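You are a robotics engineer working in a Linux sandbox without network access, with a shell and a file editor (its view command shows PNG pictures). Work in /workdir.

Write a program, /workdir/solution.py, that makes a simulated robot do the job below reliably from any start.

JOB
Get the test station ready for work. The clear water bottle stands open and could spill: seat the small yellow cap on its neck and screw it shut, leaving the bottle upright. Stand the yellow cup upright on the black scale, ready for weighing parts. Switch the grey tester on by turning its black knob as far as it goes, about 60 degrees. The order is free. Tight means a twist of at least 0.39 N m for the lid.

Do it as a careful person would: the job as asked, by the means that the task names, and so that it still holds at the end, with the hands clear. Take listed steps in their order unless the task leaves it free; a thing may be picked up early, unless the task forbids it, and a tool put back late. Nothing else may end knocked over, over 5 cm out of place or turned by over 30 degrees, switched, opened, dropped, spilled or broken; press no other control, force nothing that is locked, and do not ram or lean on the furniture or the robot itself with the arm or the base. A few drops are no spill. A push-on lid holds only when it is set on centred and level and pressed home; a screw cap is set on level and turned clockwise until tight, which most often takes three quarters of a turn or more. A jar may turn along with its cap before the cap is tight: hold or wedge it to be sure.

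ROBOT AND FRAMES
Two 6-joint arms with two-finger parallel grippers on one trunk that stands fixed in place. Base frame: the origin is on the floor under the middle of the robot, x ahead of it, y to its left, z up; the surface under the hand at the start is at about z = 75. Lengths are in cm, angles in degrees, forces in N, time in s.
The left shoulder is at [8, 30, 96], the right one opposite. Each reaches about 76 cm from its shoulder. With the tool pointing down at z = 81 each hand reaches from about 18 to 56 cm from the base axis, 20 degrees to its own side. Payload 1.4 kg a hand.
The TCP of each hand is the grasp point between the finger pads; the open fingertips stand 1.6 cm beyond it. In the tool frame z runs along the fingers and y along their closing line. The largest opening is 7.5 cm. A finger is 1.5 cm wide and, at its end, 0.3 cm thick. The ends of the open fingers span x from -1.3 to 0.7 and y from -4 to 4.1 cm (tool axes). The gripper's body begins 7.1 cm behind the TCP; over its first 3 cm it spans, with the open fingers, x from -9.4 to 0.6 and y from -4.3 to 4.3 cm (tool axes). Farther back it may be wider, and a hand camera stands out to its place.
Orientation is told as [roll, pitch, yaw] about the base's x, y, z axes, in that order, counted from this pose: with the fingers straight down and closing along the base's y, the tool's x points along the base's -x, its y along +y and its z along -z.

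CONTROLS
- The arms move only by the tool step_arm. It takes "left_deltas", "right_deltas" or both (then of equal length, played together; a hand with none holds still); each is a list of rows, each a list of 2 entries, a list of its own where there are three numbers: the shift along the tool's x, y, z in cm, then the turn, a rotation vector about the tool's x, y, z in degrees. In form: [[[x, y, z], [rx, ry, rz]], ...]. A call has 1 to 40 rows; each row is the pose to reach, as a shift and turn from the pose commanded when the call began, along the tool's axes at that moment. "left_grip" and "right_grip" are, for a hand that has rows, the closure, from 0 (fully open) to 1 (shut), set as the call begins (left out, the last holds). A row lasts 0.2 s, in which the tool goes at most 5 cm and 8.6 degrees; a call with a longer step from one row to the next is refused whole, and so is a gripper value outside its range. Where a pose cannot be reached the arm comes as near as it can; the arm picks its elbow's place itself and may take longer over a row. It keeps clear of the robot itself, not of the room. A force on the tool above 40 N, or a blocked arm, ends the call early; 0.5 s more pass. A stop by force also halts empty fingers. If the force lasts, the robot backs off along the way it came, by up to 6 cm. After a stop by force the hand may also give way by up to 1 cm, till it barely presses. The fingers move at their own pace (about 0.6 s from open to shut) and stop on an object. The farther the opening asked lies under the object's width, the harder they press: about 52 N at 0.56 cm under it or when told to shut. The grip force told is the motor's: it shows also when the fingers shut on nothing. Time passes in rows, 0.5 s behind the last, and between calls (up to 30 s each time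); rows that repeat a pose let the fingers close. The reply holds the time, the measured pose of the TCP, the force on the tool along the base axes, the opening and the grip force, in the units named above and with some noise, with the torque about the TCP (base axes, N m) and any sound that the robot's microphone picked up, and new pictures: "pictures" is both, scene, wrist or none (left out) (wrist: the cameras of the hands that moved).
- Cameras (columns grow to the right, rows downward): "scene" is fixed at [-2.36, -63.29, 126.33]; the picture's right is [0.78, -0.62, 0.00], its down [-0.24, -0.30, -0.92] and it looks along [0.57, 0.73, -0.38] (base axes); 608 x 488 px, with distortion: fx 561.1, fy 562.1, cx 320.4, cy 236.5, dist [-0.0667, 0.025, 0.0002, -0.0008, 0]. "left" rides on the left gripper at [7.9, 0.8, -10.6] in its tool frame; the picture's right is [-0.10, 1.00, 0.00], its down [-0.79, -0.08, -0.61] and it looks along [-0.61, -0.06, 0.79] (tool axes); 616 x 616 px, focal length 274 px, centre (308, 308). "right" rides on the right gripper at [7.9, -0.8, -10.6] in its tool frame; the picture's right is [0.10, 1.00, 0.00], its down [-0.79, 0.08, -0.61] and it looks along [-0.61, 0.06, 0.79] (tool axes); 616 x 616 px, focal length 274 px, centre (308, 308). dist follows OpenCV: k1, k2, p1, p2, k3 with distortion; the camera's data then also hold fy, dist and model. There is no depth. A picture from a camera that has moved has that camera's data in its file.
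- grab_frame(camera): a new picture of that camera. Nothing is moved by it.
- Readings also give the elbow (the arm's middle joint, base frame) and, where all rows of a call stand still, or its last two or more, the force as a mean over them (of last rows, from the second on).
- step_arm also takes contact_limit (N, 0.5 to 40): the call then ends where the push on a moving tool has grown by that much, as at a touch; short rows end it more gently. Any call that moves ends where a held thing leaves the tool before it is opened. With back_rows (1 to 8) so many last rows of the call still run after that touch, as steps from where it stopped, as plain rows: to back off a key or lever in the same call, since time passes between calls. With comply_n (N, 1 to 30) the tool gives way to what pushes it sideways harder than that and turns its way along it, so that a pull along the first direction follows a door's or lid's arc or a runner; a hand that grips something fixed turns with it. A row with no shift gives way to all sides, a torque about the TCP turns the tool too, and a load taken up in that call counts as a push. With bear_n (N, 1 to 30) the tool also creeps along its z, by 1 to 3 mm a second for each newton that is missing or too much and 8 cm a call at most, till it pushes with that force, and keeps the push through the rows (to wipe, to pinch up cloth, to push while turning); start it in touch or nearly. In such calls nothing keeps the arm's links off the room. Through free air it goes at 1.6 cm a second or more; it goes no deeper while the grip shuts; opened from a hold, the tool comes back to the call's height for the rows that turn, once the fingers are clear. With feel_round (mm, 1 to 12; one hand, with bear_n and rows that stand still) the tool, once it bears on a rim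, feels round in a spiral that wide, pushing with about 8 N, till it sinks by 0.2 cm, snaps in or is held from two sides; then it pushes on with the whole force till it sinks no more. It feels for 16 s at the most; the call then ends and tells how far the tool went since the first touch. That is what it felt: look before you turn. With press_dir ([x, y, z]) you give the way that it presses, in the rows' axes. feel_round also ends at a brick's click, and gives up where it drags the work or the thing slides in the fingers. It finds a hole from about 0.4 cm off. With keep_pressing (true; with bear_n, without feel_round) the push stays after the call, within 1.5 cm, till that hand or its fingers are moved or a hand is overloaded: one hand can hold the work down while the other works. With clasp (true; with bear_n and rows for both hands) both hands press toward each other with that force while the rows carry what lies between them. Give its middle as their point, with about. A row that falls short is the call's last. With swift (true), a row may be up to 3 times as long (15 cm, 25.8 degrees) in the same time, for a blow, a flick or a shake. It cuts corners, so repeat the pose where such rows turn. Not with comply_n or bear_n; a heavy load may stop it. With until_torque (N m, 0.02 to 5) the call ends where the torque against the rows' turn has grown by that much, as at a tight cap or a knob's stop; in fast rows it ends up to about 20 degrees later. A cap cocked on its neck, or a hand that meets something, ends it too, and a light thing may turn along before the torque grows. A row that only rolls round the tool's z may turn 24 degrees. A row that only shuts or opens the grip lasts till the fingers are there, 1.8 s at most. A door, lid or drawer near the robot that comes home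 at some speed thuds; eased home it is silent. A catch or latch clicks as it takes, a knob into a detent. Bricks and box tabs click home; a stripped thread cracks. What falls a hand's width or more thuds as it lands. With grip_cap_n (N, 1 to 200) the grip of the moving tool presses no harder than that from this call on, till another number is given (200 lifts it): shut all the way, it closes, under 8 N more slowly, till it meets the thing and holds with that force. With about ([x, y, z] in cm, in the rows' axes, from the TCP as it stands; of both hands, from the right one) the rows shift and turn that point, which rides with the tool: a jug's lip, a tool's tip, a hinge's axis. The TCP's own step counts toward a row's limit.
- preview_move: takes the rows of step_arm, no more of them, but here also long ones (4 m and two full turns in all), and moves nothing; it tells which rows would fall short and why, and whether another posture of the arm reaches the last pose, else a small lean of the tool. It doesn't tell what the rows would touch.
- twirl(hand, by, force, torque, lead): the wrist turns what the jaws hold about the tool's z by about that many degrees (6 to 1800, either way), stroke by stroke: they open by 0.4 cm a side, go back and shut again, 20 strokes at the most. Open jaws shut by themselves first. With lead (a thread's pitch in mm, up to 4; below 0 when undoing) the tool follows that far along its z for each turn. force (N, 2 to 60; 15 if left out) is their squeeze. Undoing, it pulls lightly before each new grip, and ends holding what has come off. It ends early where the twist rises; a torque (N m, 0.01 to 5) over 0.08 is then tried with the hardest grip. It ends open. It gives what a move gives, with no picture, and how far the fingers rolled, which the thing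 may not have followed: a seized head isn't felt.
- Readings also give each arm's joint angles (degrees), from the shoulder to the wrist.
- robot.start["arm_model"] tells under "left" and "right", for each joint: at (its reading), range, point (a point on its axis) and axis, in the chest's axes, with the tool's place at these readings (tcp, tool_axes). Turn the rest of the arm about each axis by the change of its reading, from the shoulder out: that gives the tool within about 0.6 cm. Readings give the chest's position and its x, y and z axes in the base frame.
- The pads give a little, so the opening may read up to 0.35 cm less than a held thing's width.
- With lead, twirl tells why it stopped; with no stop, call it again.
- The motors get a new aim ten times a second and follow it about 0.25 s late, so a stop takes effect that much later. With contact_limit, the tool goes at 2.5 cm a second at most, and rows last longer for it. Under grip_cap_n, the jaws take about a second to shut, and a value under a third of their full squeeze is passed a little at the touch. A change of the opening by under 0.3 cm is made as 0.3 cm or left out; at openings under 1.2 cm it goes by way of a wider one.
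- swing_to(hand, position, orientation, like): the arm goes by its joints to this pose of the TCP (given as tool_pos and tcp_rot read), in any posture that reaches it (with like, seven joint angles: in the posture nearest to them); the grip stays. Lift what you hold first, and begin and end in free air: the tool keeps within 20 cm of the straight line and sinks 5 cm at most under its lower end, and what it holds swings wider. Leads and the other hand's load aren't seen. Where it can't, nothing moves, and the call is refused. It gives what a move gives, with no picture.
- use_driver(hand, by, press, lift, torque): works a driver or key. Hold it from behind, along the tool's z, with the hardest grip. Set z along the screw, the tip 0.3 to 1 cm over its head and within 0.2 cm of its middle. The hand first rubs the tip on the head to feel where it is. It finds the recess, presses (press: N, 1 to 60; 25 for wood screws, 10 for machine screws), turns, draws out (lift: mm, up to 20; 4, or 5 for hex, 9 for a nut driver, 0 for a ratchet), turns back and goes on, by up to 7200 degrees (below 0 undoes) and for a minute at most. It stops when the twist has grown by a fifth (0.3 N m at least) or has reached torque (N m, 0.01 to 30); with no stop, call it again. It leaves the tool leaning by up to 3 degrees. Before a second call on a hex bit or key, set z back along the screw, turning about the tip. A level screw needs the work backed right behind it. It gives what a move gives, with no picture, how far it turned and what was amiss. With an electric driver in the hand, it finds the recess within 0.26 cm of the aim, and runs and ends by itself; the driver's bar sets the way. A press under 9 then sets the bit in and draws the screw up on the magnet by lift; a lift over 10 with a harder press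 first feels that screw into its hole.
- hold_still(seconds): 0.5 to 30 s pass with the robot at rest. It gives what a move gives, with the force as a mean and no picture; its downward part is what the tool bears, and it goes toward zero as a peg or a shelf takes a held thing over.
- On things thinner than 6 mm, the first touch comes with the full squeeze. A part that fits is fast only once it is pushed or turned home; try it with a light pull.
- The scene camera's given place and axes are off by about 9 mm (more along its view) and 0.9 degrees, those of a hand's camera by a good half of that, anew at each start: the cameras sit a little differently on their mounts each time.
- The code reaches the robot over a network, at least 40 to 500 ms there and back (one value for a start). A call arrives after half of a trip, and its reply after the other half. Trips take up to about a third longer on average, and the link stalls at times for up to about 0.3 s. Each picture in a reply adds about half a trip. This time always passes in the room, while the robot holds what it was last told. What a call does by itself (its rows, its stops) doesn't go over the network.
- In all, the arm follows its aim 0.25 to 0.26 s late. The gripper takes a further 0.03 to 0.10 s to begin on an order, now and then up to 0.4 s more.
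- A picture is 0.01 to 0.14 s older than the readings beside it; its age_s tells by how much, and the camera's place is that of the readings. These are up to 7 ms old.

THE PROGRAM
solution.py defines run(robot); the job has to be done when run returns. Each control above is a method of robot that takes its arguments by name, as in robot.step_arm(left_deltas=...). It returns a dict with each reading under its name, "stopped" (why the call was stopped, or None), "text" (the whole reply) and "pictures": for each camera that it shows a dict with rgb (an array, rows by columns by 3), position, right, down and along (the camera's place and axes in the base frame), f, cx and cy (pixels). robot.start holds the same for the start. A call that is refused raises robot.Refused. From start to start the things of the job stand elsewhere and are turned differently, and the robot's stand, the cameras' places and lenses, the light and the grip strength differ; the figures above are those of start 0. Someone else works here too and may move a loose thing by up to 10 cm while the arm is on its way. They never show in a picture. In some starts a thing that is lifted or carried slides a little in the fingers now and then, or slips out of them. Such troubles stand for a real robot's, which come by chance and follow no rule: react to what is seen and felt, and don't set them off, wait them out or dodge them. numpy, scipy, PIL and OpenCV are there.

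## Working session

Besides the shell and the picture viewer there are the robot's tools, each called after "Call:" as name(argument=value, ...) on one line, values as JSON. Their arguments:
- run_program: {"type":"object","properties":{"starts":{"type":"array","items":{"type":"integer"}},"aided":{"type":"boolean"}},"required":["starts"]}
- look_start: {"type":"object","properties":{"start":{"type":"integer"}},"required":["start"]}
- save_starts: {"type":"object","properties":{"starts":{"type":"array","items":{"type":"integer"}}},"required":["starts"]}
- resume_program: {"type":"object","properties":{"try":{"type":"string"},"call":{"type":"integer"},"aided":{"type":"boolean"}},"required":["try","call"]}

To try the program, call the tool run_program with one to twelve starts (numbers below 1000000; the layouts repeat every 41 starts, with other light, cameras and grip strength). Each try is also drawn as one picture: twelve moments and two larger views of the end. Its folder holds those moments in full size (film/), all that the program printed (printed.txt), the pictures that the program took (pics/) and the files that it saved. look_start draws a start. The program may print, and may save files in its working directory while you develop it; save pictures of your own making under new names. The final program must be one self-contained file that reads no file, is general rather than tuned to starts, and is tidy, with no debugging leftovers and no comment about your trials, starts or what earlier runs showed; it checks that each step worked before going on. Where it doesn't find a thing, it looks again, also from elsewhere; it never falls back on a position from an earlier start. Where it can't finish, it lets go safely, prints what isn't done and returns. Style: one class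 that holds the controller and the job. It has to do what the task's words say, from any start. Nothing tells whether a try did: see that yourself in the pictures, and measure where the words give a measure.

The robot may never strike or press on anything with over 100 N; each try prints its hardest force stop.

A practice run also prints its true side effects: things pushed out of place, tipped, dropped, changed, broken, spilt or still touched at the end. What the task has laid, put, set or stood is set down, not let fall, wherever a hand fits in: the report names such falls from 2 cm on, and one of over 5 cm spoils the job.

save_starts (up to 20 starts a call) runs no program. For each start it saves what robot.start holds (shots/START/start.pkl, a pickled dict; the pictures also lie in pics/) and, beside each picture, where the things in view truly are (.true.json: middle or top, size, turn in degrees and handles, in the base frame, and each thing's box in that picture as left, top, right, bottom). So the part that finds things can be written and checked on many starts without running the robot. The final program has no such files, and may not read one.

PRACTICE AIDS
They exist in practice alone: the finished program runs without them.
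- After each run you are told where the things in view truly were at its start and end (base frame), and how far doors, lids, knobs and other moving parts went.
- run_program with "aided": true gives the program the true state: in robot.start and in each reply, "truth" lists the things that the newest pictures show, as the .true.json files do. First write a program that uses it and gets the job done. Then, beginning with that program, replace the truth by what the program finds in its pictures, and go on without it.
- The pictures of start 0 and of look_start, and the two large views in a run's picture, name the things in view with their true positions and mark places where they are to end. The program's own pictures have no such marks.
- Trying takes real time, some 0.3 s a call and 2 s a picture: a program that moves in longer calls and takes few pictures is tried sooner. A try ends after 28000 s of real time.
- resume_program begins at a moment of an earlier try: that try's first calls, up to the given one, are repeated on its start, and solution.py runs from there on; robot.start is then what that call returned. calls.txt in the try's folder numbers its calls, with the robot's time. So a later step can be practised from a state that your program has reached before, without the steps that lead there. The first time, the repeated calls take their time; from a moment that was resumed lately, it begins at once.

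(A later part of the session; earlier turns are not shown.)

View /tmp/m.png

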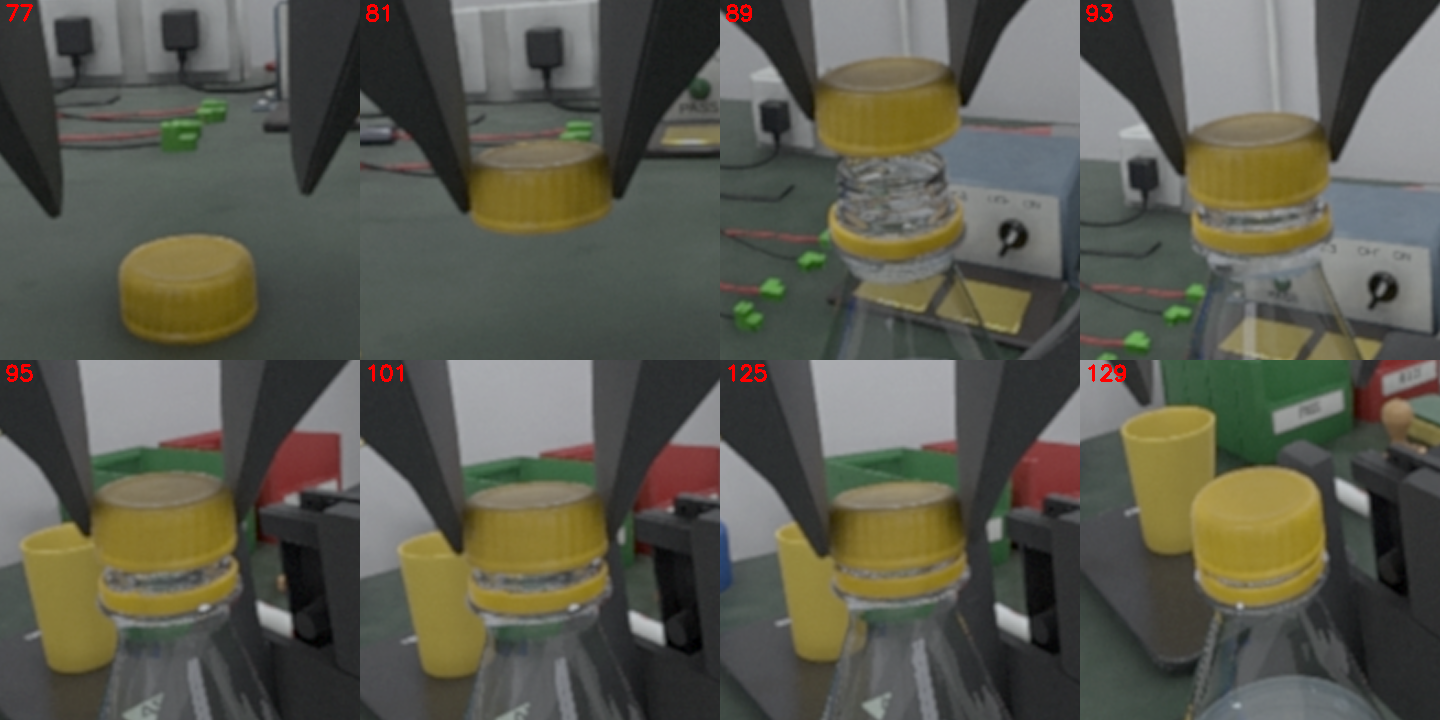

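```bash
cd /workdir && ls && ls src dev && cat build.sh && cat src/a_geom.py
```

```text
build.sh
dev
pics
runs
shots
solution.py
src
start0
dev:
__pycache__
ba.py
ba2.pkl
ba2.py
ba3.py
common.py
crop.py
errfit.py
ex.py
exb.py
fric.py
gripS.npy
grip_model.py
hooks.py
kin.py
lag.py
lag2.py
lay.py
layouts.pkl
mont.py
ov.py
prog.py
pt1.py
pt2.py
rp.py
sim.py
summ.py
survey0.py

src:
__pycache__
a_geom.py
b_see.py
c_job.py
d_move.py
e_steps.py
#!/bin/sh
cd /workdir
cat src/[a-z]_*.py > dev/prog.py
if [ "$1" = final ]; then cp dev/prog.py solution.py; else cat dev/prog.py dev/hooks.py > solution.py; fi
python3 -m pyflakes dev/prog.py 2>/dev/null; python3 -c "import ast;ast.parse(open('solution.py').read())"; wc -l dev/prog.py
"""Caps the water bottle, stands the cup on the scale and switches the tester on."""
import itertools

import cv2
import numpy as np
from scipy.ndimage import map_coordinates
from scipy.sparse.csgraph import dijkstra
from scipy.spatial.transform import Rotation

# Lengths are in cm, angles in degrees, forces in N.
SIDE = {"left": 1, "right": -1}
OTHER = {"left": "right", "right": "left"}
TABLE = 75.0
UP = np.array([0.0, 0.0, 1.0])

# An arm's joints in the order: base yaw, shoulder, elbow, wrist pitch, wrist yaw, roll.
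UPPER_ARM, FOREARM, WRIST_LINK = 26.4, np.array([24.5, 0.0, 6.0]), 7.4
TCP_FROM_WRIST = np.array([4.4, 0.0, 16.63])
JOINT_LOW = np.array([-140.0, -80.0, 27.0, -85.0, -85.0, -114.0])
JOINT_HIGH = np.array([140.0, 112.0, 165.0, 85.0, 85.0, 114.0])
TOOL_DOWN = np.diag([-1.0, 1.0, -1.0])
TOOL_ON_WRIST = np.array([[0.0, 0.0, 1.0], [0.0, 1.0, 0.0], [-1.0, 0.0, 0.0]])

# Spheres that fill the hand, as tool x, y, z and radius; a finger's y counts from its pad.
FINGER = np.array(
    [(x, r, z, r) for z, r, xs in (
        (1.25, 0.35, (0.3, -0.6)), (0.1, 0.4, (0.3, -0.8, -1.9)), (-1.5, 0.55, (0.15, -1.8, -3.6)),
        (-3.2, 0.9, (-0.2, -2.7, -5.2)), (-5.3, 1.3, (-0.6, -3.0, -5.5, -8.1))) for x in xs])
HAND_BODY = np.array(
    [(x, y, -8.2, 1.7) for x in (-1.0, -4.4, -7.8) for y in (-2.8, 0.0, 2.8)]
    + [(-4.4, 0.0, z, 3.2) for z in (-11.5, -15.0, -18.0)]
    + [(8.0, 0.8, -10.9, 1.6), (5.0, 0.5, -12.0, 1.1), (2.0, 0.2, -12.5, 1.1)])


def norm(v, **options):
    return np.linalg.norm(v, axis=-1, **options)


def unit(v):
    return v / (norm(v, keepdims=True) + 1e-12)


def wrap(angle):
    return (angle + 180.0) % 360.0 - 180.0


def bearing(v):
    return np.degrees(np.arctan2(v[..., 1], v[..., 0]))


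def about(axis, angle):
    """Rotation matrices about the x, y or z axis (0, 1, 2) for any array of angles."""
    angle = np.radians(angle)
    i, j = (axis + 1) % 3, (axis + 2) % 3
    out = np.zeros(np.shape(angle) + (3, 3))
    out[..., axis, axis] = 1.0
    out[..., i, i] = out[..., j, j] = np.cos(angle)
    out[..., j, i] = np.sin(angle)
    out[..., i, j] = -np.sin(angle)
    return out


def rotation(vector):
    return Rotation.from_rotvec(np.array(vector, float), degrees=True).as_matrix()


def rotvec(matrix):
    return Rotation.from_matrix(matrix).as_rotvec(degrees=True)


def flip(matrix):
    return np.swapaxes(matrix, -1, -2)


def facing(heading, pitch, roll=0.0):
    """The tool leaning by pitch from straight down toward heading, rolled about its own z."""
    return about(2, heading) @ about(1, -np.asarray(pitch, float)) @ TOOL_DOWN @ about(2, roll)


def axes_of(poses):
    """A pose is the TCP's x, y, z with the tool's heading, pitch and roll."""
    return facing(poses[..., 3], poses[..., 4], poses[..., 5])


def pose_of(tcp, axes):
    heading, pitch = bearing(axes[:, 2]), np.degrees(np.arccos(np.clip(-axes[2, 2], -1, 1)))
    return np.r_[tcp, heading, pitch, bearing(facing(heading, pitch).T @ axes[:, 0])]


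def posed(point, angles, tool_point=(0.0, 0.0, 0.0)):
    """The poses with these headings, pitches and rolls that put a point of the tool on a point in the room."""
    angles = np.asarray(angles, float)
    axes = facing(angles[..., 0], angles[..., 1], angles[..., 2])
    tcp = point - (axes @ np.asarray(tool_point)[..., None])[..., 0]
    return np.concatenate([tcp, np.broadcast_to(angles, tcp.shape)], -1)


def shifted(poses, shift):
    shift = np.asarray(shift, float)
    return poses + np.concatenate([shift, np.zeros_like(shift)], -1)


def placed(grasp, foot, heading):
    """The poses with these headings in which a hand has this grasp of a round thing standing at foot."""
    heading = np.asarray(heading, float)
    tcp = foot + about(2, heading) @ grasp[:3]
    return np.concatenate([tcp, np.broadcast_to(grasp[3:] + heading[..., None] * [1, 0, 0], tcp.shape)], -1)


def grasp_of(pose, foot):
    """A grasp is the hand's pose as seen from the thing's foot, with the heading taken out."""
    return np.r_[(pose[:3] - foot) @ about(2, pose[3]), 0.0, pose[4:]]


def change(start, goal):
    step = goal - start
    return np.concatenate([step[..., :3], wrap(step[..., 3:])], -1)


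def span(step):
    """The length of a change of pose, with four degrees for a centimetre."""
    return norm(step * [1, 1, 1, 0.25, 0.25, 0.25])


def arm_base(hand):
    return np.array([6.0, 30.0 * SIDE[hand], 96.0])


def forward(hand, q):
    """The TCP, the tool's axes and the points of the arm for any array of joint angles."""
    frame = about(2, q[..., 0])
    shoulder = arm_base(hand) + 2.0 * frame[..., 0]
    frame = frame @ about(1, q[..., 1])
    elbow = shoulder + UPPER_ARM * frame[..., 2]
    frame = frame @ about(1, q[..., 2] - 90.0)
    knuckle = elbow + frame @ FOREARM
    frame = frame @ about(1, q[..., 3])
    wrist = knuckle + WRIST_LINK * frame[..., 0]
    axes = frame @ about(2, q[..., 4]) @ about(0, q[..., 5]) @ TOOL_ON_WRIST
    return wrist + axes @ TCP_FROM_WRIST, axes, (shoulder, elbow, knuckle, wrist, wrist + 4.5 * frame[..., 2])


def inverse(hand, tcp, axes):
    """Joint angles for any array of poses; beyond the arm's length the elbow comes out too straight."""
    wrist = tcp - axes @ TCP_FROM_WRIST - arm_base(hand)
    yaw = bearing(wrist)
    local = about(2, -yaw) @ axes @ TOOL_ON_WRIST.T
    dip = np.arctan2(-local[..., 2, 0], local[..., 0, 0])
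    out = norm(wrist[..., :2]) - 2.0 - WRIST_LINK * np.cos(dip)
    rise = wrist[..., 2] + WRIST_LINK * np.sin(dip)
    fore = norm(FOREARM)
    cos_bend = np.clip((out ** 2 + rise ** 2 - UPPER_ARM ** 2 - fore ** 2) / (2 * UPPER_ARM * fore), -1, 1)
    bend = np.arccos(cos_bend)
    shoulder = np.degrees(np.arctan2(out, rise) - np.arctan2(fore * np.sin(bend), UPPER_ARM + fore * cos_bend))
    elbow = np.degrees(bend + np.arctan2(FOREARM[2], FOREARM[0]))
    return np.stack([yaw, shoulder, elbow, wrap(np.degrees(dip) - shoulder - elbow + 90.0),
                     np.degrees(np.arcsin(np.clip(local[..., 1, 0], -1, 1))),
                     np.degrees(np.arctan2(-local[..., 1, 2], local[..., 1, 1]))], -1)


def dead_band(q):
    """How far each joint trails its aim; the shoulder's friction grows with the arm's reach."""
    tcp, _, (shoulder, elbow, _, wrist, _) = forward("left", q)
    load = norm((elbow + 1.5 * wrist + 0.5 * tcp - 3 * shoulder)[:2]) / 150
    return np.array([0.18, max(0.45, 1.5 * load - 0.2), 0.5, 0.3, 0.32, 0.29])


def box_distance(points, origin, heading, low, high):
    local = (points - origin) @ about(2, heading)
    beyond = np.maximum(np.array(low) - local, local - np.array(high))
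    return norm(np.maximum(beyond, 0)) + np.minimum(beyond.max(-1), 0)


def post_distance(points, foot, radius, height):
    beyond = np.stack([norm(points[..., :2] - foot[:2]) - radius, points[..., 2] - foot[2] - height], -1)
    return norm(np.maximum(beyond, 0)) + np.minimum(beyond.max(-1), 0)
```

```bash
cd /workdir && cat src/b_see.py
```

```text
# The left hand camera's nominal mount and the open gripper's edges that it sees (tool frame).
# The right hand is the mirror image of the left.
FOCAL, CENTRE, PIXELS = 274.5, 307.5, 616
LENS_PLACE = np.array([8.0, 0.8, -10.63])
LENS_AXES = Rotation.from_matrix(
    [[-0.097, -0.787, -0.609], [0.995, -0.077, -0.060], [0.0, -0.612, 0.791]]).as_matrix()
GRIPPER_EDGES = np.array([
    [-0.35, -3.65, 1.42, -6.08, -4.03, -4.69], [0.72, -4.0, 1.31, 0.69, -4.48, -1.13],
    [0.71, -4.51, -1.3, 0.72, -6.2, -5.36], [0.7, -6.24, -5.47, 0.7, -6.26, -6.15],
    [0.11, -6.21, -6.26, -4.86, -6.2, -6.25], [-0.58, 3.73, 1.25, -4.69, 3.98, -3.28],
    [0.69, 4.11, 1.24, 0.71, 4.53, -1.15], [0.75, 4.59, -1.47, 0.72, 6.02, -4.88],
    [0.57, 6.2, -5.2, 0.58, 6.22, -6.92], [0.74, 6.3, -6.95, -3.32, 6.34, -6.92],
    [0.8, 0.95, -6.46, 0.79, 2.75, -6.45], [-0.07, 0.19, -6.46, 0.46, 0.27, -7.34],
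    [0.07, -2.19, -7.11, 0.03, 0.39, -7.1], [-3.16, -3.66, -8.63, -9.25, -3.74, -8.59],
    [-1.79, 3.72, -8.63, -8.06, 3.72, -8.63], [0.61, -4.24, 1.7, 0.77, -3.88, 1.37],
    [0.3, 4.2, 2.16, 0.62, 4.05, 1.58]]).reshape(-1, 2, 3)

# Sizes of the things, from the middle of their foot. The tester's origin lies under its knob
# and the scale's under its middle; their x points away from the user.
CAP_RADIUS, CAP_HEIGHT = 1.55, 1.35
CUP_FOOT, CUP_RIM, CUP_HEIGHT = 2.88, 3.69, 10.1
BOTTLE_RADIUS, BOTTLE_HEIGHT = 3.25, 21.3
RING_RADIUS, RING_FOOT, RING_TOP = 1.53, 19.95, 20.3
SCALE_HEIGHT, PAN_MIDDLE = 1.8, np.array([1.9, 0.0, 1.8])
KNOB_HEIGHT = 4.0
YELLOW, BRIGHT, DARK, ANY = range(4)


def lathe(*profile):
    """Points of a body of revolution, from pairs of radius and height."""
    turn = np.linspace(0, 2 * np.pi, 72, endpoint=False)
    return np.vstack([np.c_[r * np.cos(turn), r * np.sin(turn), np.full(72, z)] for r, z in profile])


def block(xs, ys, zs):
    return np.array(list(itertools.product(xs, ys, zs)), float)


def part(points, contrast, count, least, keep="all", halo=0.0):
    """A convex piece whose outline shows by a contrast at the least share of so many points.

    keep tells which stretch of the outline counts, halo by how many pixels blur widens it.
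    """
    return {"points": points, "contrast": contrast, "count": count, "least": least, "keep": keep, "halo": halo}


RING = lathe((RING_RADIUS, RING_FOOT), (RING_RADIUS, RING_TOP))
SHAPES = {
    "tester": [part(block((-6.7, -2.29), (-1.88, 3.72), (0.89,)), YELLOW, 20, 0.75),
               part(block((-6.7, -2.29), (4.69, 10.32), (0.89,)), YELLOW, 20, 0.75),
               part(block((0.12,), (-3.4, 11.82), (0.97, 7.3)), BRIGHT, 32, 0.65, "front"),
               part(lathe((1.16, 0.0))[:, ::-1] + [-0.03, 0.0, KNOB_HEIGHT], DARK, 12, 0.0, "front")],
    "scale": [part(block((-9.8, -7.4), (-3.0, 3.0), (1.9,)), BRIGHT, 24, 0.8, halo=0.35),
              part(np.vstack([lathe((2.0, 1.72)) + corner for corner in block((-8.92, 8.92), (-6.45, 6.45), (0.0,))]),
                   ANY, 40, 0.6, halo=0.35)],
    "cup": [part(lathe((2.63, 0.0), (CUP_FOOT, 0.25), (CUP_RIM, CUP_HEIGHT)), YELLOW, 60, 0.82, halo=0.25)],
    "bottle": [part(RING, YELLOW, 48, 0.8, "collar", halo=1.0),
               part(lathe((BOTTLE_RADIUS, 6.9), (BOTTLE_RADIUS, 11.3)), ANY, 64, 0.55, "sides", halo=0.2),
               part(lathe((BOTTLE_RADIUS, 6.78)), ANY, 24, 0.4, "near")],
    "neck": [part(RING, YELLOW, 64, 0.75, "collar", halo=0.5)],
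    "cap": [part(lathe((CAP_RADIUS, 0.0), (CAP_RADIUS, 1.23), (1.45, CAP_HEIGHT)), YELLOW, 40, 0.9)],
}


def project(view, points):
    local = (points - view["place"]) @ view["axes"]
    return CENTRE + FOCAL * local[..., :2] / np.maximum(local[..., 2:], 0.5)


def cast(view, pixels, height):
    """Where the rays through these pixels meet a level plane (far off if they never do)."""
    rays = np.concatenate([(pixels - CENTRE) / FOCAL, np.ones(pixels.shape[:-1] + (1,))], -1) @ view["axes"].T
    reach = (height - view["place"][2]) / np.where(rays[..., 2:] == 0, 1e-9, rays[..., 2:])
    return view["place"] + rays * np.where(reach > 0, reach, 1e4)


def sample(image, pixels, order=1):
    return map_coordinates(image, [pixels[..., 1], pixels[..., 0]], order=order, mode="nearest")


def in_sight(view, pixels):
    inside = np.all((pixels > 3) & (pixels < PIXELS - 4), -1)
    return inside & (sample(view["hidden"], pixels, 0) == 0)


def peak_offsets(response, offsets):
    """The strength and the sub-pixel place of the highest peak in each row."""
    top = response.max(1, keepdims=True)
    near = abs(offsets - offsets[response.argmax(1)][:, None]) < 2
    weight = np.maximum(response - 0.7 * top, 0) * near
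    return top[:, 0], weight @ offsets / (weight.sum(1) + 1e-9)


def fit_mount(hand, images):
    """The place and axes of a hand's camera in its tool frame, from the gripper's own edges."""
    tensor = 0.0
    for image in images:
        level = cv2.GaussianBlur(np.log(np.float32(image[:, ::SIDE[hand]]) + 12), (0, 0), 0.8)
        gx, gy = cv2.Sobel(level, -1, 1, 0) / 8, cv2.Sobel(level, -1, 0, 1) / 8
        terms = np.dstack([(gx * gx).sum(2), (gx * gy).sum(2), (gy * gy).sum(2)])
        size = np.sqrt(terms[..., :1] + terms[..., 2:] + 1e-9)
        tensor = tensor + terms / (size * (0.06 + size)) / len(images)

    def strength(field, pixels, normal, order):
        xx, xy, yy = (sample(field[..., k], pixels, order) for k in range(3))
        return xx * normal[..., 0] ** 2 + 2 * xy * normal[..., 0] * normal[..., 1] + yy * normal[..., 1] ** 2

    counts = [8] * 15 + [2, 2]
    edges = np.repeat(GRIPPER_EDGES, counts, 0)
    along = np.concatenate([(np.arange(n) + 0.5) / n for n in counts])[:, None]
    points = edges[:, 0] + along * (edges[:, 1] - edges[:, 0])
    view = {"place": LENS_PLACE, "axes": LENS_AXES}
    normal = unit(project(view, edges[:, 1]) - project(view, edges[:, 0]))[:, ::-1] * [1, -1]
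    shifts = block(*[np.arange(-1.95, 2, 0.15)] * 3)
    shifts = shifts[norm(shifts) < 2.2]
    score = strength(cv2.GaussianBlur(tensor, (0, 0), 2.5), project(view, points - shifts[:, None]), normal, 0)
    error = np.r_[0.0, 0.0, 0.0, shifts[score.mean(1).argmax()]]

    def seen(e):
        return project({"place": LENS_PLACE + e[3:], "axes": rotation(e[:3]) @ LENS_AXES}, points)

    for width in (7, 5, 3, 2, 2):
        offsets = np.arange(-width, width + 0.1, 0.25)
        pixels = seen(error)
        top, gap = peak_offsets(
            strength(tensor, pixels[:, None] + offsets[:, None] * normal[:, None], normal[:, None], 1), offsets)
        slope = np.stack([((seen(error + step) - pixels) * normal).sum(1) for step in np.eye(6) * 1e-3], 1) * 1e3
        change = np.zeros(6)
        for _ in range(5):
            weight = (top > 0.2) / (1 + ((gap - slope @ change) * 5 / width) ** 2)
            change = np.linalg.solve(slope.T * weight @ slope + np.eye(6), slope.T * weight @ gap - error)
        error += change
    mirror = np.array([1.0, SIDE[hand], 1.0])
    axes = mirror[:, None] * (rotation(error[:3]) @ LENS_AXES) * [SIDE[hand], 1.0, 1.0]
    return mirror * (LENS_PLACE + error[3:]), axes


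def gripper_mask(mount, gap):
    """The pixels that the hand's own fingers and body hide."""
    finger = np.array([[0.8, -0.1, 1.7], [-0.8, -0.1, 1.7], [0.8, 0.5, 1.7], [0.8, 1.0, -1.2], [0.8, 2.7, -5.3],
                       [0.8, 2.7, -7.0], [0.8, -0.1, -7.0], [-9.4, -0.1, -6.0], [-9.4, 2.7, -7.0]])
    bodies = [(finger + [0, gap / 2, 0]) * [1, side, 1] for side in (-1, 1)]
    bodies.append(block((0.9, -9.4), (-4.4, 4.4), (-6.3, -12.5)))
    mask = np.zeros((PIXELS, PIXELS), np.uint8)
    for body in bodies:
        pixels = project({"place": mount[0], "axes": mount[1]}, body)
        cv2.fillConvexPoly(mask, cv2.convexHull(np.int32(pixels)), 1)
    return cv2.dilate(mask, np.ones((5, 5)))


def picture_layers(rgb):
    """The colours and the layers in which the things stand out."""
    colour = cv2.GaussianBlur(np.float32(rgb), (0, 0), 0.7)
    grey = colour.mean(2)
    yellow = colour[..., :2].min(2) - colour[..., 2]
    return {"colour": colour, "grey": grey, "yellowness": yellow / (grey + 15),
            "layers": (yellow, grey + colour[..., 0] - colour[..., 2], -grey)}


def outline(view, parts, foot, axes):
    """Points along the outlines of a thing's parts, with their outward normals and part numbers."""
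    found = []
    toward = view["place"] - foot
    for index, piece in enumerate(parts):
        points = foot + piece["points"] @ axes.T
        if ((points - view["place"]) @ view["axes"][:, 2]).min() < 2:
            continue
        if piece["keep"] == "front" and unit(toward) @ axes[:, 0] > -0.3:
            continue
        if piece["keep"] == "collar" and unit(view["place"] - points.mean(0)) @ axes[:, 2] < -0.15:
            continue
        corners = points[cv2.convexHull(np.float32(project(view, points)), returnPoints=False)[:, 0]]
        corners = np.vstack([corners, corners[:1]])
        sides = np.diff(project(view, corners), axis=0)
        run = np.r_[0, np.cumsum(norm(sides))]
        at = (np.arange(piece["count"]) + 0.5) * run[-1] / piece["count"]
        k = np.clip(np.searchsorted(run, at) - 1, 0, len(sides) - 1)
        chord = corners[k + 1] - corners[k]
        spots = corners[k] + ((at - run[k]) / (norm(sides)[k] + 1e-9))[:, None] * chord
        keep = np.ones(len(spots), bool)
        if piece["keep"] in ("near", "collar"):
            keep = ((spots - foot) @ axes)[:, :2] @ unit((toward @ axes)[:2]) > -0.2
        elif piece["keep"] == "sides":
            keep = abs(unit(chord) @ axes[:, 2]) > 0.9
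        found.append((spots[keep], unit(sides[k])[keep, ::-1] * [1, -1], np.full(keep.sum(), index)))
    if not found:
        return np.zeros((0, 3)), np.zeros((0, 2)), np.zeros(0, int)
    return tuple(np.concatenate(column) for column in zip(*found))


def contrast(view, kinds, inner, outer, order):
    """How well each pair of pixels shows the kind of edge that is looked for there."""
    out = np.zeros(inner.shape[:-1])
    for kind in set(kinds):
        rows = kinds == kind
        layers = view["layers"][kind:kind + 1] or [view["colour"][..., k] for k in range(3)]
        steps = np.stack([sample(one, inner[rows], order) - sample(one, outer[rows], order) for one in layers], -1)
        out[rows] = steps[..., 0] if kind != ANY else 0.6 * norm(steps) + 2 * abs(steps[..., 1] - steps[..., 0])
    return out


def pixel_slope(view, points, normal):
    """How far each point's image moves along its normal for a shift of the point."""
    local = (points - view["place"]) @ view["axes"]
    slope = np.c_[normal, -(normal * local[:, :2]).sum(1) / local[:, 2]] * FOCAL / local[:, 2:]
    return slope @ view["axes"].T


def fit_shape(view, parts, foot, axes, spread=1.2, give=(3.0, 3.0, 6.0)):
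    """Moves a thing's outline onto the picture's edges; give is how readily it turns about x, y, z."""
    points, normal, index = outline(view, parts, foot, axes)
    if in_sight(view, project(view, points)).sum() < 10:
        return None
    contrasts, halos = (np.array([piece[key] for piece in parts]) for key in ("contrast", "halo"))
    ray = points.mean(0) - view["place"]
    across = unit(np.cross(ray, view["axes"][:, 1]))
    grid = np.linspace(-spread, spread, 11)
    shifts = block(grid, grid, grid[1::2] * 2) @ np.array([across, np.cross(unit(ray), across), unit(ray)])
    pixels = project(view, points[:, None] + shifts)
    reach = np.clip(0.12 * spread * FOCAL / norm(ray), 1.5, 4.0) * normal[:, None]
    score = np.clip(contrast(view, contrasts[index], pixels - reach, pixels + reach, 0), 0, 40)
    score = np.where(in_sight(view, pixels), score, 10).mean(0) - 0.3 * norm(shifts) / spread
    foot, first_axes = foot + shifts[score.argmax()], axes
    stiffness = np.diag(np.r_[1 / np.radians(give), 0.5, 0.5, 0.5] ** 2) * 0.25
    for width in (5.0, 4.0, 3.0, 2.0, 2.0):
        points, normal, index = outline(view, parts, foot, axes)
        pixels = project(view, points)
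        shown = in_sight(view, pixels)
        if shown.sum() < 10:
            return None
        offsets = np.arange(-width, width + 0.1, 0.25)
        line = pixels[:, None] + offsets[:, None] * normal[:, None]
        top, gap = peak_offsets(
            contrast(view, contrasts[index], line - normal[:, None], line + normal[:, None], 1), offsets)
        sharp = shown & (top > 5 + 0.08 * sample(view["grey"], pixels)) & (abs(gap) < width - 0.4)
        gap, middle = gap - halos[index], points.mean(0)
        slope = pixel_slope(view, points, normal)
        slope = np.c_[np.cross(points - middle, slope), slope]
        turned, change = np.r_[np.radians(rotvec(axes @ first_axes.T)), 0, 0, 0], np.zeros(6)
        for _ in range(5):
            weight = sharp / (1 + ((gap - slope @ change) * 3.5 / width) ** 2)
            change = np.linalg.solve(slope.T * weight @ slope + stiffness, slope.T * weight @ gap - stiffness @ turned)
        turn = rotation(np.degrees(change[:3]))
        foot, axes = middle + turn @ (foot - middle) + change[3:], turn @ axes
    good = sharp & (abs(gap - slope @ change) < 0.7 + 8.0 / norm(ray))
    tally = [np.bincount(index[rows], minlength=len(parts)) for rows in (good, shown, slice(None))]
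    points = middle + (points - middle) @ turn.T + change[3:]
    return {"foot": foot, "axes": axes, "support": tally[0] / np.maximum(tally[1], 1),
            "shown": tally[1] / np.maximum(tally[2], 1), "score": good.sum() - 0.7 * (shown & ~good).sum(),
            "points": ((points - foot) @ axes)[good], "pixels": (pixels + gap[:, None] * normal)[good],
            "normal": normal[good], "part": index[good]}


def blobs(view, mask, least=12):
    """The outer contours of a mask's patches, away from the gripper."""
    contours = cv2.findContours(np.uint8(mask & (view["hidden"] == 0)), cv2.RETR_EXTERNAL, cv2.CHAIN_APPROX_NONE)[0]
    return [np.float64(cv2.convexHull(c)[:, 0]) for c in contours if len(c) >= least]


def area(polygon):
    return cv2.contourArea(cv2.convexHull(np.float32(polygon)))


def round_guesses(view, name):
    """Feet at which the cap, the cup or the bottle's ring would make one of the yellow patches."""
    body = SHAPES[name][0]["points"]
    for patch in blobs(view, view["yellowness"] > 0.3):
        foot = cast(view, (patch.min(0) + patch.max(0)) / 2, TABLE + body[:, 2].mean()) * [1, 1, 0] + TABLE * UP
        if norm(foot - view["place"]) < 75:
            ratio = area(patch) / (area(project(view, foot + body)) + 1)
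            if (0.12 if name == "bottle" else 0.45) < ratio < 1.8:
                yield foot, 0.0


def flat_guesses(view, mask, points):
    """Feet and headings at which a level rectangle of a thing would make one of the mask's patches."""
    width, length = np.ptp(points[:, :2], axis=0)
    for patch in blobs(view, mask, 24):
        flat = cast(view, patch, TABLE + points[0, 2])[:, :2]
        middle, size, angle = cv2.minAreaRect(np.float32(flat))
        sized = 0.7 < max(size) / length < 1.4 and 0.6 < min(size) / width < 1.5
        if sized and area(flat) > 0.7 * np.prod(size) and norm(middle - view["place"][:2]) < 70:
            outward = bearing(np.array(middle))
            heading = outward + (angle + 90 * (size[0] > size[1]) - outward + 90) % 180 - 90
            yield np.r_[middle, TABLE] - about(2, heading) @ points.mean(0) * [1, 1, 0], heading


def guesses(view, name):
    """Rough feet and headings at which the picture may show this thing."""
    if name == "tester":
        pads = [piece["points"] for piece in SHAPES[name][:2]]
        yellow = np.uint8(view["yellowness"] > 0.25)
        yield from flat_guesses(view, cv2.morphologyEx(yellow, cv2.MORPH_CLOSE, np.ones((9, 9))) > 0, np.vstack(pads))
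        for pad in pads:
            yield from flat_guesses(view, yellow > 0, pad)
    elif name == "scale":
        around = cv2.medianBlur(np.uint8(view["grey"]), 61)
        lit = cv2.morphologyEx(np.uint8(view["grey"] > 1.45 * around + 12), cv2.MORPH_CLOSE, np.ones((3, 3)))
        yield from flat_guesses(view, lit > 0, SHAPES[name][0]["points"])
    elif name != "neck":
        yield from round_guesses(view, name)


def convincing(name, fit, expected):
    """Whether the edges bear a fit out; where the thing was expected, parts of it may be hidden."""
    if fit is None:
        return False
    enough = fit["shown"].max() > 0.4 if expected else fit["shown"][:2].min() > 0.55
    least = np.array([piece["least"] for piece in SHAPES[name]]) - 0.1 * expected
    return enough and np.all((fit["support"] >= least) | (fit["shown"] < 0.3))
```

```bash
cd /workdir && cat src/c_job.py
```

```text
# One estimate holds what is unknown. For each arm: the errors of its six joint readings, the shift of
# its base, and a shift and turn of the hand that hold only near the present posture. For each thing:
# the place of its foot and its heading.
ARM = {"left": np.arange(15), "right": np.arange(15, 30)}
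SLOT = {name: 30 + 4 * k + np.arange(4) for k, name in enumerate(SHAPES)}
JOINT_DOUBT = np.array([0.7, 0.8, 1.0, 3.2, 1.8, 2.6])
LOCAL_DOUBT = np.array([0.12, 0.12, 0.12, 0.3, 0.3, 0.3])

# For each obstacle: the clearance that must be kept, the one that is wished for, and the weight of that wish.
MARGINS = {"table": (0.0, 3.0, 2.0), "stand": (1.5, 4.0, 5.0), "arm": (1.2, 7.0, 15.0), "bottle": (1.3, 6.0, 40.0),
           "cup": (1.0, 5.0, 15.0), "tester": (0.8, 4.0, 10.0), "scale": (0.8, 3.0, 10.0), "cap": (0.3, 2.0, 3.0),
           "unseen bottle": (1.0, 3.0, 5.0), "moved bottle": (-np.inf, 2.0, 0.4), "moved cup": (-np.inf, 2.0, 0.15)}
CLUTTER_HEIGHT = 14.0
MAX_GAP = 7.5

# Poses of the left hand that sweep its side of the bench from above the bottle's height.
SURVEY = np.array([[30, 48, 103, 55, 22, 0], [46, 40, 103, 25, 25, 0], [44, 22, 103, -50, 28, 0],
                   [47, 15, 103, -8, 25, 0], [30, 16, 104, -10, 15, 0]], float)
PARKED = np.array([30, 38, 104, 15, 25, 0], float)
MIRROR = {hand: np.array([1, side, 1, side, 1, side]) for hand, side in SIDE.items()}

FINGERTIP = np.array([0.7, 0.0, 1.6])
CAP_SEATED = 20.65
CAP_WAY = np.array([[-1.5, 0.0, 7.0], [0.0, 0.0, 2.5], [0.0, 0.0, 0.0]])
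BOTTLE_GRASP = np.array([0.0, 0.0, 11.0, 0.0, 85.0, 0.0])
BOTTLE_WAY = np.array([[-10.0, 0.0, 3.0], [-5.5, 0.0, 0.5], [0.0, 0.0, 0.0]])


def cap_grasp(pitch):
    """The fingertips just above the table on either side of the cap."""
    return posed(np.array([-0.1 - 0.012 * (42 - pitch), 0.0, 0.12]), [0.0, pitch, 0.0], FINGERTIP)


def rim_grasp(side, pitch):
    """The fingers pinch the cup's sloping wall on its left (1) or right (-1), one inside and one outside."""
    sin, cos = np.sin(np.radians(pitch)), np.cos(np.radians(pitch))
    depth = min(2.0, 3.4 * cos / sin)
    behind = depth * sin / cos
    ahead = 1.5 * cos + max(depth - 1.5 * sin, 0) * (8.6 * cos - 7.1 * sin) / (8.6 * sin + 7.1 * cos)
    lean = about(0, -4.7 * side)
    axes = lean @ facing(0.0, pitch)
    tip = np.array([0.0, side * (CUP_RIM - 0.2), CUP_HEIGHT]) + lean @ [(behind - ahead) / 2, 0.0, -depth]
    return grasp_of(pose_of(tip - axes @ FINGERTIP, axes), np.zeros(3))


def cheapest(options, complaint):
    """The rest of the option whose cost, its first entry, is least."""
    best = min(options, key=lambda option: option[0], default=(np.inf,))
    if np.isinf(best[0]):
        raise RuntimeError(complaint)
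    return best[1:]


class Job:
    """Drives both arms, keeps the estimate of the bench and does the three parts of the job."""

    def __init__(self, robot):
        self.robot = robot
        self.now = robot.start
        self.aim = {hand: self.joints(hand) for hand in SIDE}
        self.trim = {hand: np.zeros((2, 6)) for hand in SIDE}
        self.mount = {hand: (LENS_PLACE * [1, side, 1], LENS_AXES * np.outer([1, side, 1], [side, 1, 1]))
                      for hand, side in SIDE.items()}
        self.held = {hand: None for hand in SIDE}
        self.grasp = {}
        self.view = {}
        self.known = {}
        self.random = np.random.default_rng(0)
        self.state = np.zeros(30 + 4 * len(SLOT))
        self.doubt = np.zeros((len(self.state),) * 2)
        self.last_posture = dict(self.aim)
        for hand, q in self.aim.items():
            # At rest the TCP is read nearly right, so the base shift all but cancels the joint errors.
            spread = np.diag(np.r_[JOINT_DOUBT, 0.4, 0.4, 0.4, LOCAL_DOUBT])
            spread[6:9, :6] = (forward(hand, q)[0] - forward(hand, q + np.diag(JOINT_DOUBT))[0]).T
            self.doubt[np.ix_(ARM[hand], ARM[hand])] = spread @ spread.T

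    # Where the hands and the things are

    def joints(self, hand):
        axes = Rotation.from_euler("xyz", self.now[hand + "_tcp_rot"], degrees=True).as_matrix() @ TOOL_DOWN
        return inverse(hand, np.array(self.now[hand + "_tool_pos"]), axes)

    def gap(self, hand):
        return self.now[hand + "_finger_gap"]

    def tool(self, hand, q=None, state=None):
        """The true TCP, tool axes and arm points for the given or the present joint readings."""
        error = (self.state if state is None else state)[ARM[hand]]
        tcp, axes, points = forward(hand, (self.joints(hand) if q is None else q) + error[:6])
        shift = error[6:9] + error[9:12]
        return tcp + shift, rotation(error[12:]) @ axes, [point + shift for point in points]

    def solve(self, hand, poses):
        """The joint readings at which the hand truly has these poses."""
        error = self.state[ARM[hand]]
        axes = rotation(-error[12:]) @ axes_of(poses)
        return inverse(hand, poses[..., :3] - error[6:9] - error[9:12], axes) - error[:6]

    def pose(self, hand):
        return pose_of(*self.tool(hand)[:2])

    def camera(self, hand, q=None, state=None):
        tcp, axes, _ = self.tool(hand, q, state)
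        return {"place": tcp + axes @ self.mount[hand][0], "axes": axes @ self.mount[hand][1]}

    def foot(self, name):
        return self.state[SLOT[name][:3]]

    def heading(self, name):
        return self.state[SLOT[name][3]]

    def point(self, name, local):
        return self.foot(name) + np.asarray(local) @ about(2, self.heading(name)).T

    def afresh(self, name, foot, heading, lift):
        """The estimate with all forgotten about one thing but how high it stands."""
        state, doubt, slot = self.state.copy(), self.doubt.copy(), SLOT[name]
        state[slot] = foot[0], foot[1], TABLE + lift, heading
        doubt[slot], doubt[:, slot] = 0.0, 0.0
        doubt[slot, slot] = 100.0, 100.0, 0.07 ** 2, 400.0 * (name in ("tester", "scale"))
        return state, doubt

    def fuse(self, hand, name, fit, state, doubt):
        """A Kalman update from a thing's edges: its misfit, the new estimate and the new doubt."""
        q, slot = self.joints(hand), SLOT[name]

        def misfit(x):
            points = x[slot[:3]] + fit["points"] @ about(2, x[slot[3]]).T
            return ((project(self.camera(hand, q, x), points) - fit["pixels"]) * fit["normal"]).sum(1)

        count = len(fit["part"])
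        noise = 0.3 * max(1.0, count / 16) * np.eye(count) + 0.1 * (fit["part"] == fit["part"][:, None])
        slope, best = np.zeros((count, len(state))), state
        for _ in range(3):
            base = misfit(best)
            for k in np.r_[ARM[hand], slot]:
                slope[:, k] = (misfit(best + 1e-3 * (np.arange(len(state)) == k)) - base) * 1e3
            surprise = slope @ (best - state) - base
            weights = np.linalg.inv(slope @ doubt @ slope.T + noise)
            gain = doubt @ slope.T @ weights
            best = state + gain @ surprise
        doubt = doubt - gain @ slope @ doubt
        return surprise @ weights @ surprise, best, (doubt + doubt.T) / 2

    def sightings(self, view, name):
        """Convincing fits of a thing: first where it is expected, then wherever else it may show."""
        if name in self.known and self.believable(view, name, self.foot(name)):
            for spread in (0.6, 2.0):
                fit = fit_shape(view, SHAPES[name], self.foot(name), about(2, self.heading(name)), spread)
                if convincing(name, fit, True):
                    yield fit
        for foot, heading in guesses(view, name):
            nearer = norm(foot - view["place"]) < self.known.get(name, np.inf)
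            if (nearer or norm(foot - self.foot(name)) < 15) and self.believable(view, name, foot):
                fit = fit_shape(view, SHAPES[name], foot, about(2, heading))
                if convincing(name, fit, False):
                    yield fit

    def study(self, hand, rgb, names):
        """Improves the estimate from a picture just taken and tells which things it shows."""
        q, local = self.joints(hand), ARM[hand][9:]
        kept = np.exp(-norm(q - self.last_posture[hand]) / 40)
        self.last_posture[hand] = q
        self.state[local] *= kept
        self.doubt[local] *= kept
        self.doubt[:, local] *= kept
        self.doubt[local, local] += (1 - kept ** 2) * LOCAL_DOUBT ** 2
        view = self.view[hand] = dict(picture_layers(rgb), hidden=gripper_mask(self.mount[hand], self.gap(hand)))
        seen = set()
        for name in names:
            view.update(self.camera(hand))
            for fit in self.sightings(view, name):
                heading = bearing(fit["axes"][:, 0])
                lift = SCALE_HEIGHT * (name in ("cup", "cap") and self.on_scale(fit["foot"], 0.0))
                cost, state, doubt = self.fuse(hand, name, fit, *self.afresh(name, fit["foot"], heading, lift))
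                if cost > 30:
                    continue
                if name in self.known:
                    unmoved = self.fuse(hand, name, fit, self.state, self.doubt)
                    if unmoved[0] < cost + 12:
                        state, doubt = unmoved[1:]
                self.state, self.doubt = state, doubt
                self.known[name] = min(self.known.get(name, np.inf), norm(self.foot(name) - view["place"]))
                seen.add(name)
                break
        view.update(self.camera(hand))
        return seen

    def on_scale(self, foot, margin):
        return "scale" in self.known and box_distance(
            foot * [1, 1, 0], self.foot("scale"), self.heading("scale"), (-11, -8.5, -200), (11, 8.5, 200)) < -margin

    def believable(self, view, name, foot):
        """Nothing stands on the tester, and a cap seen through the bottle is not where it seems."""
        if name == "cap" and "bottle" in self.known:
            sight = np.linspace(view["place"], foot + UP, 40)
            if post_distance(sight, self.foot("bottle"), BOTTLE_RADIUS, 17.0).min() < 1.0:
                return False
        return name == "tester" or "tester" not in self.known or box_distance(
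            foot * [1, 1, 0], self.foot("tester"), self.heading("tester"), (-7.5, -3.4, -200), (13, 11.8, 200)) > 0
```

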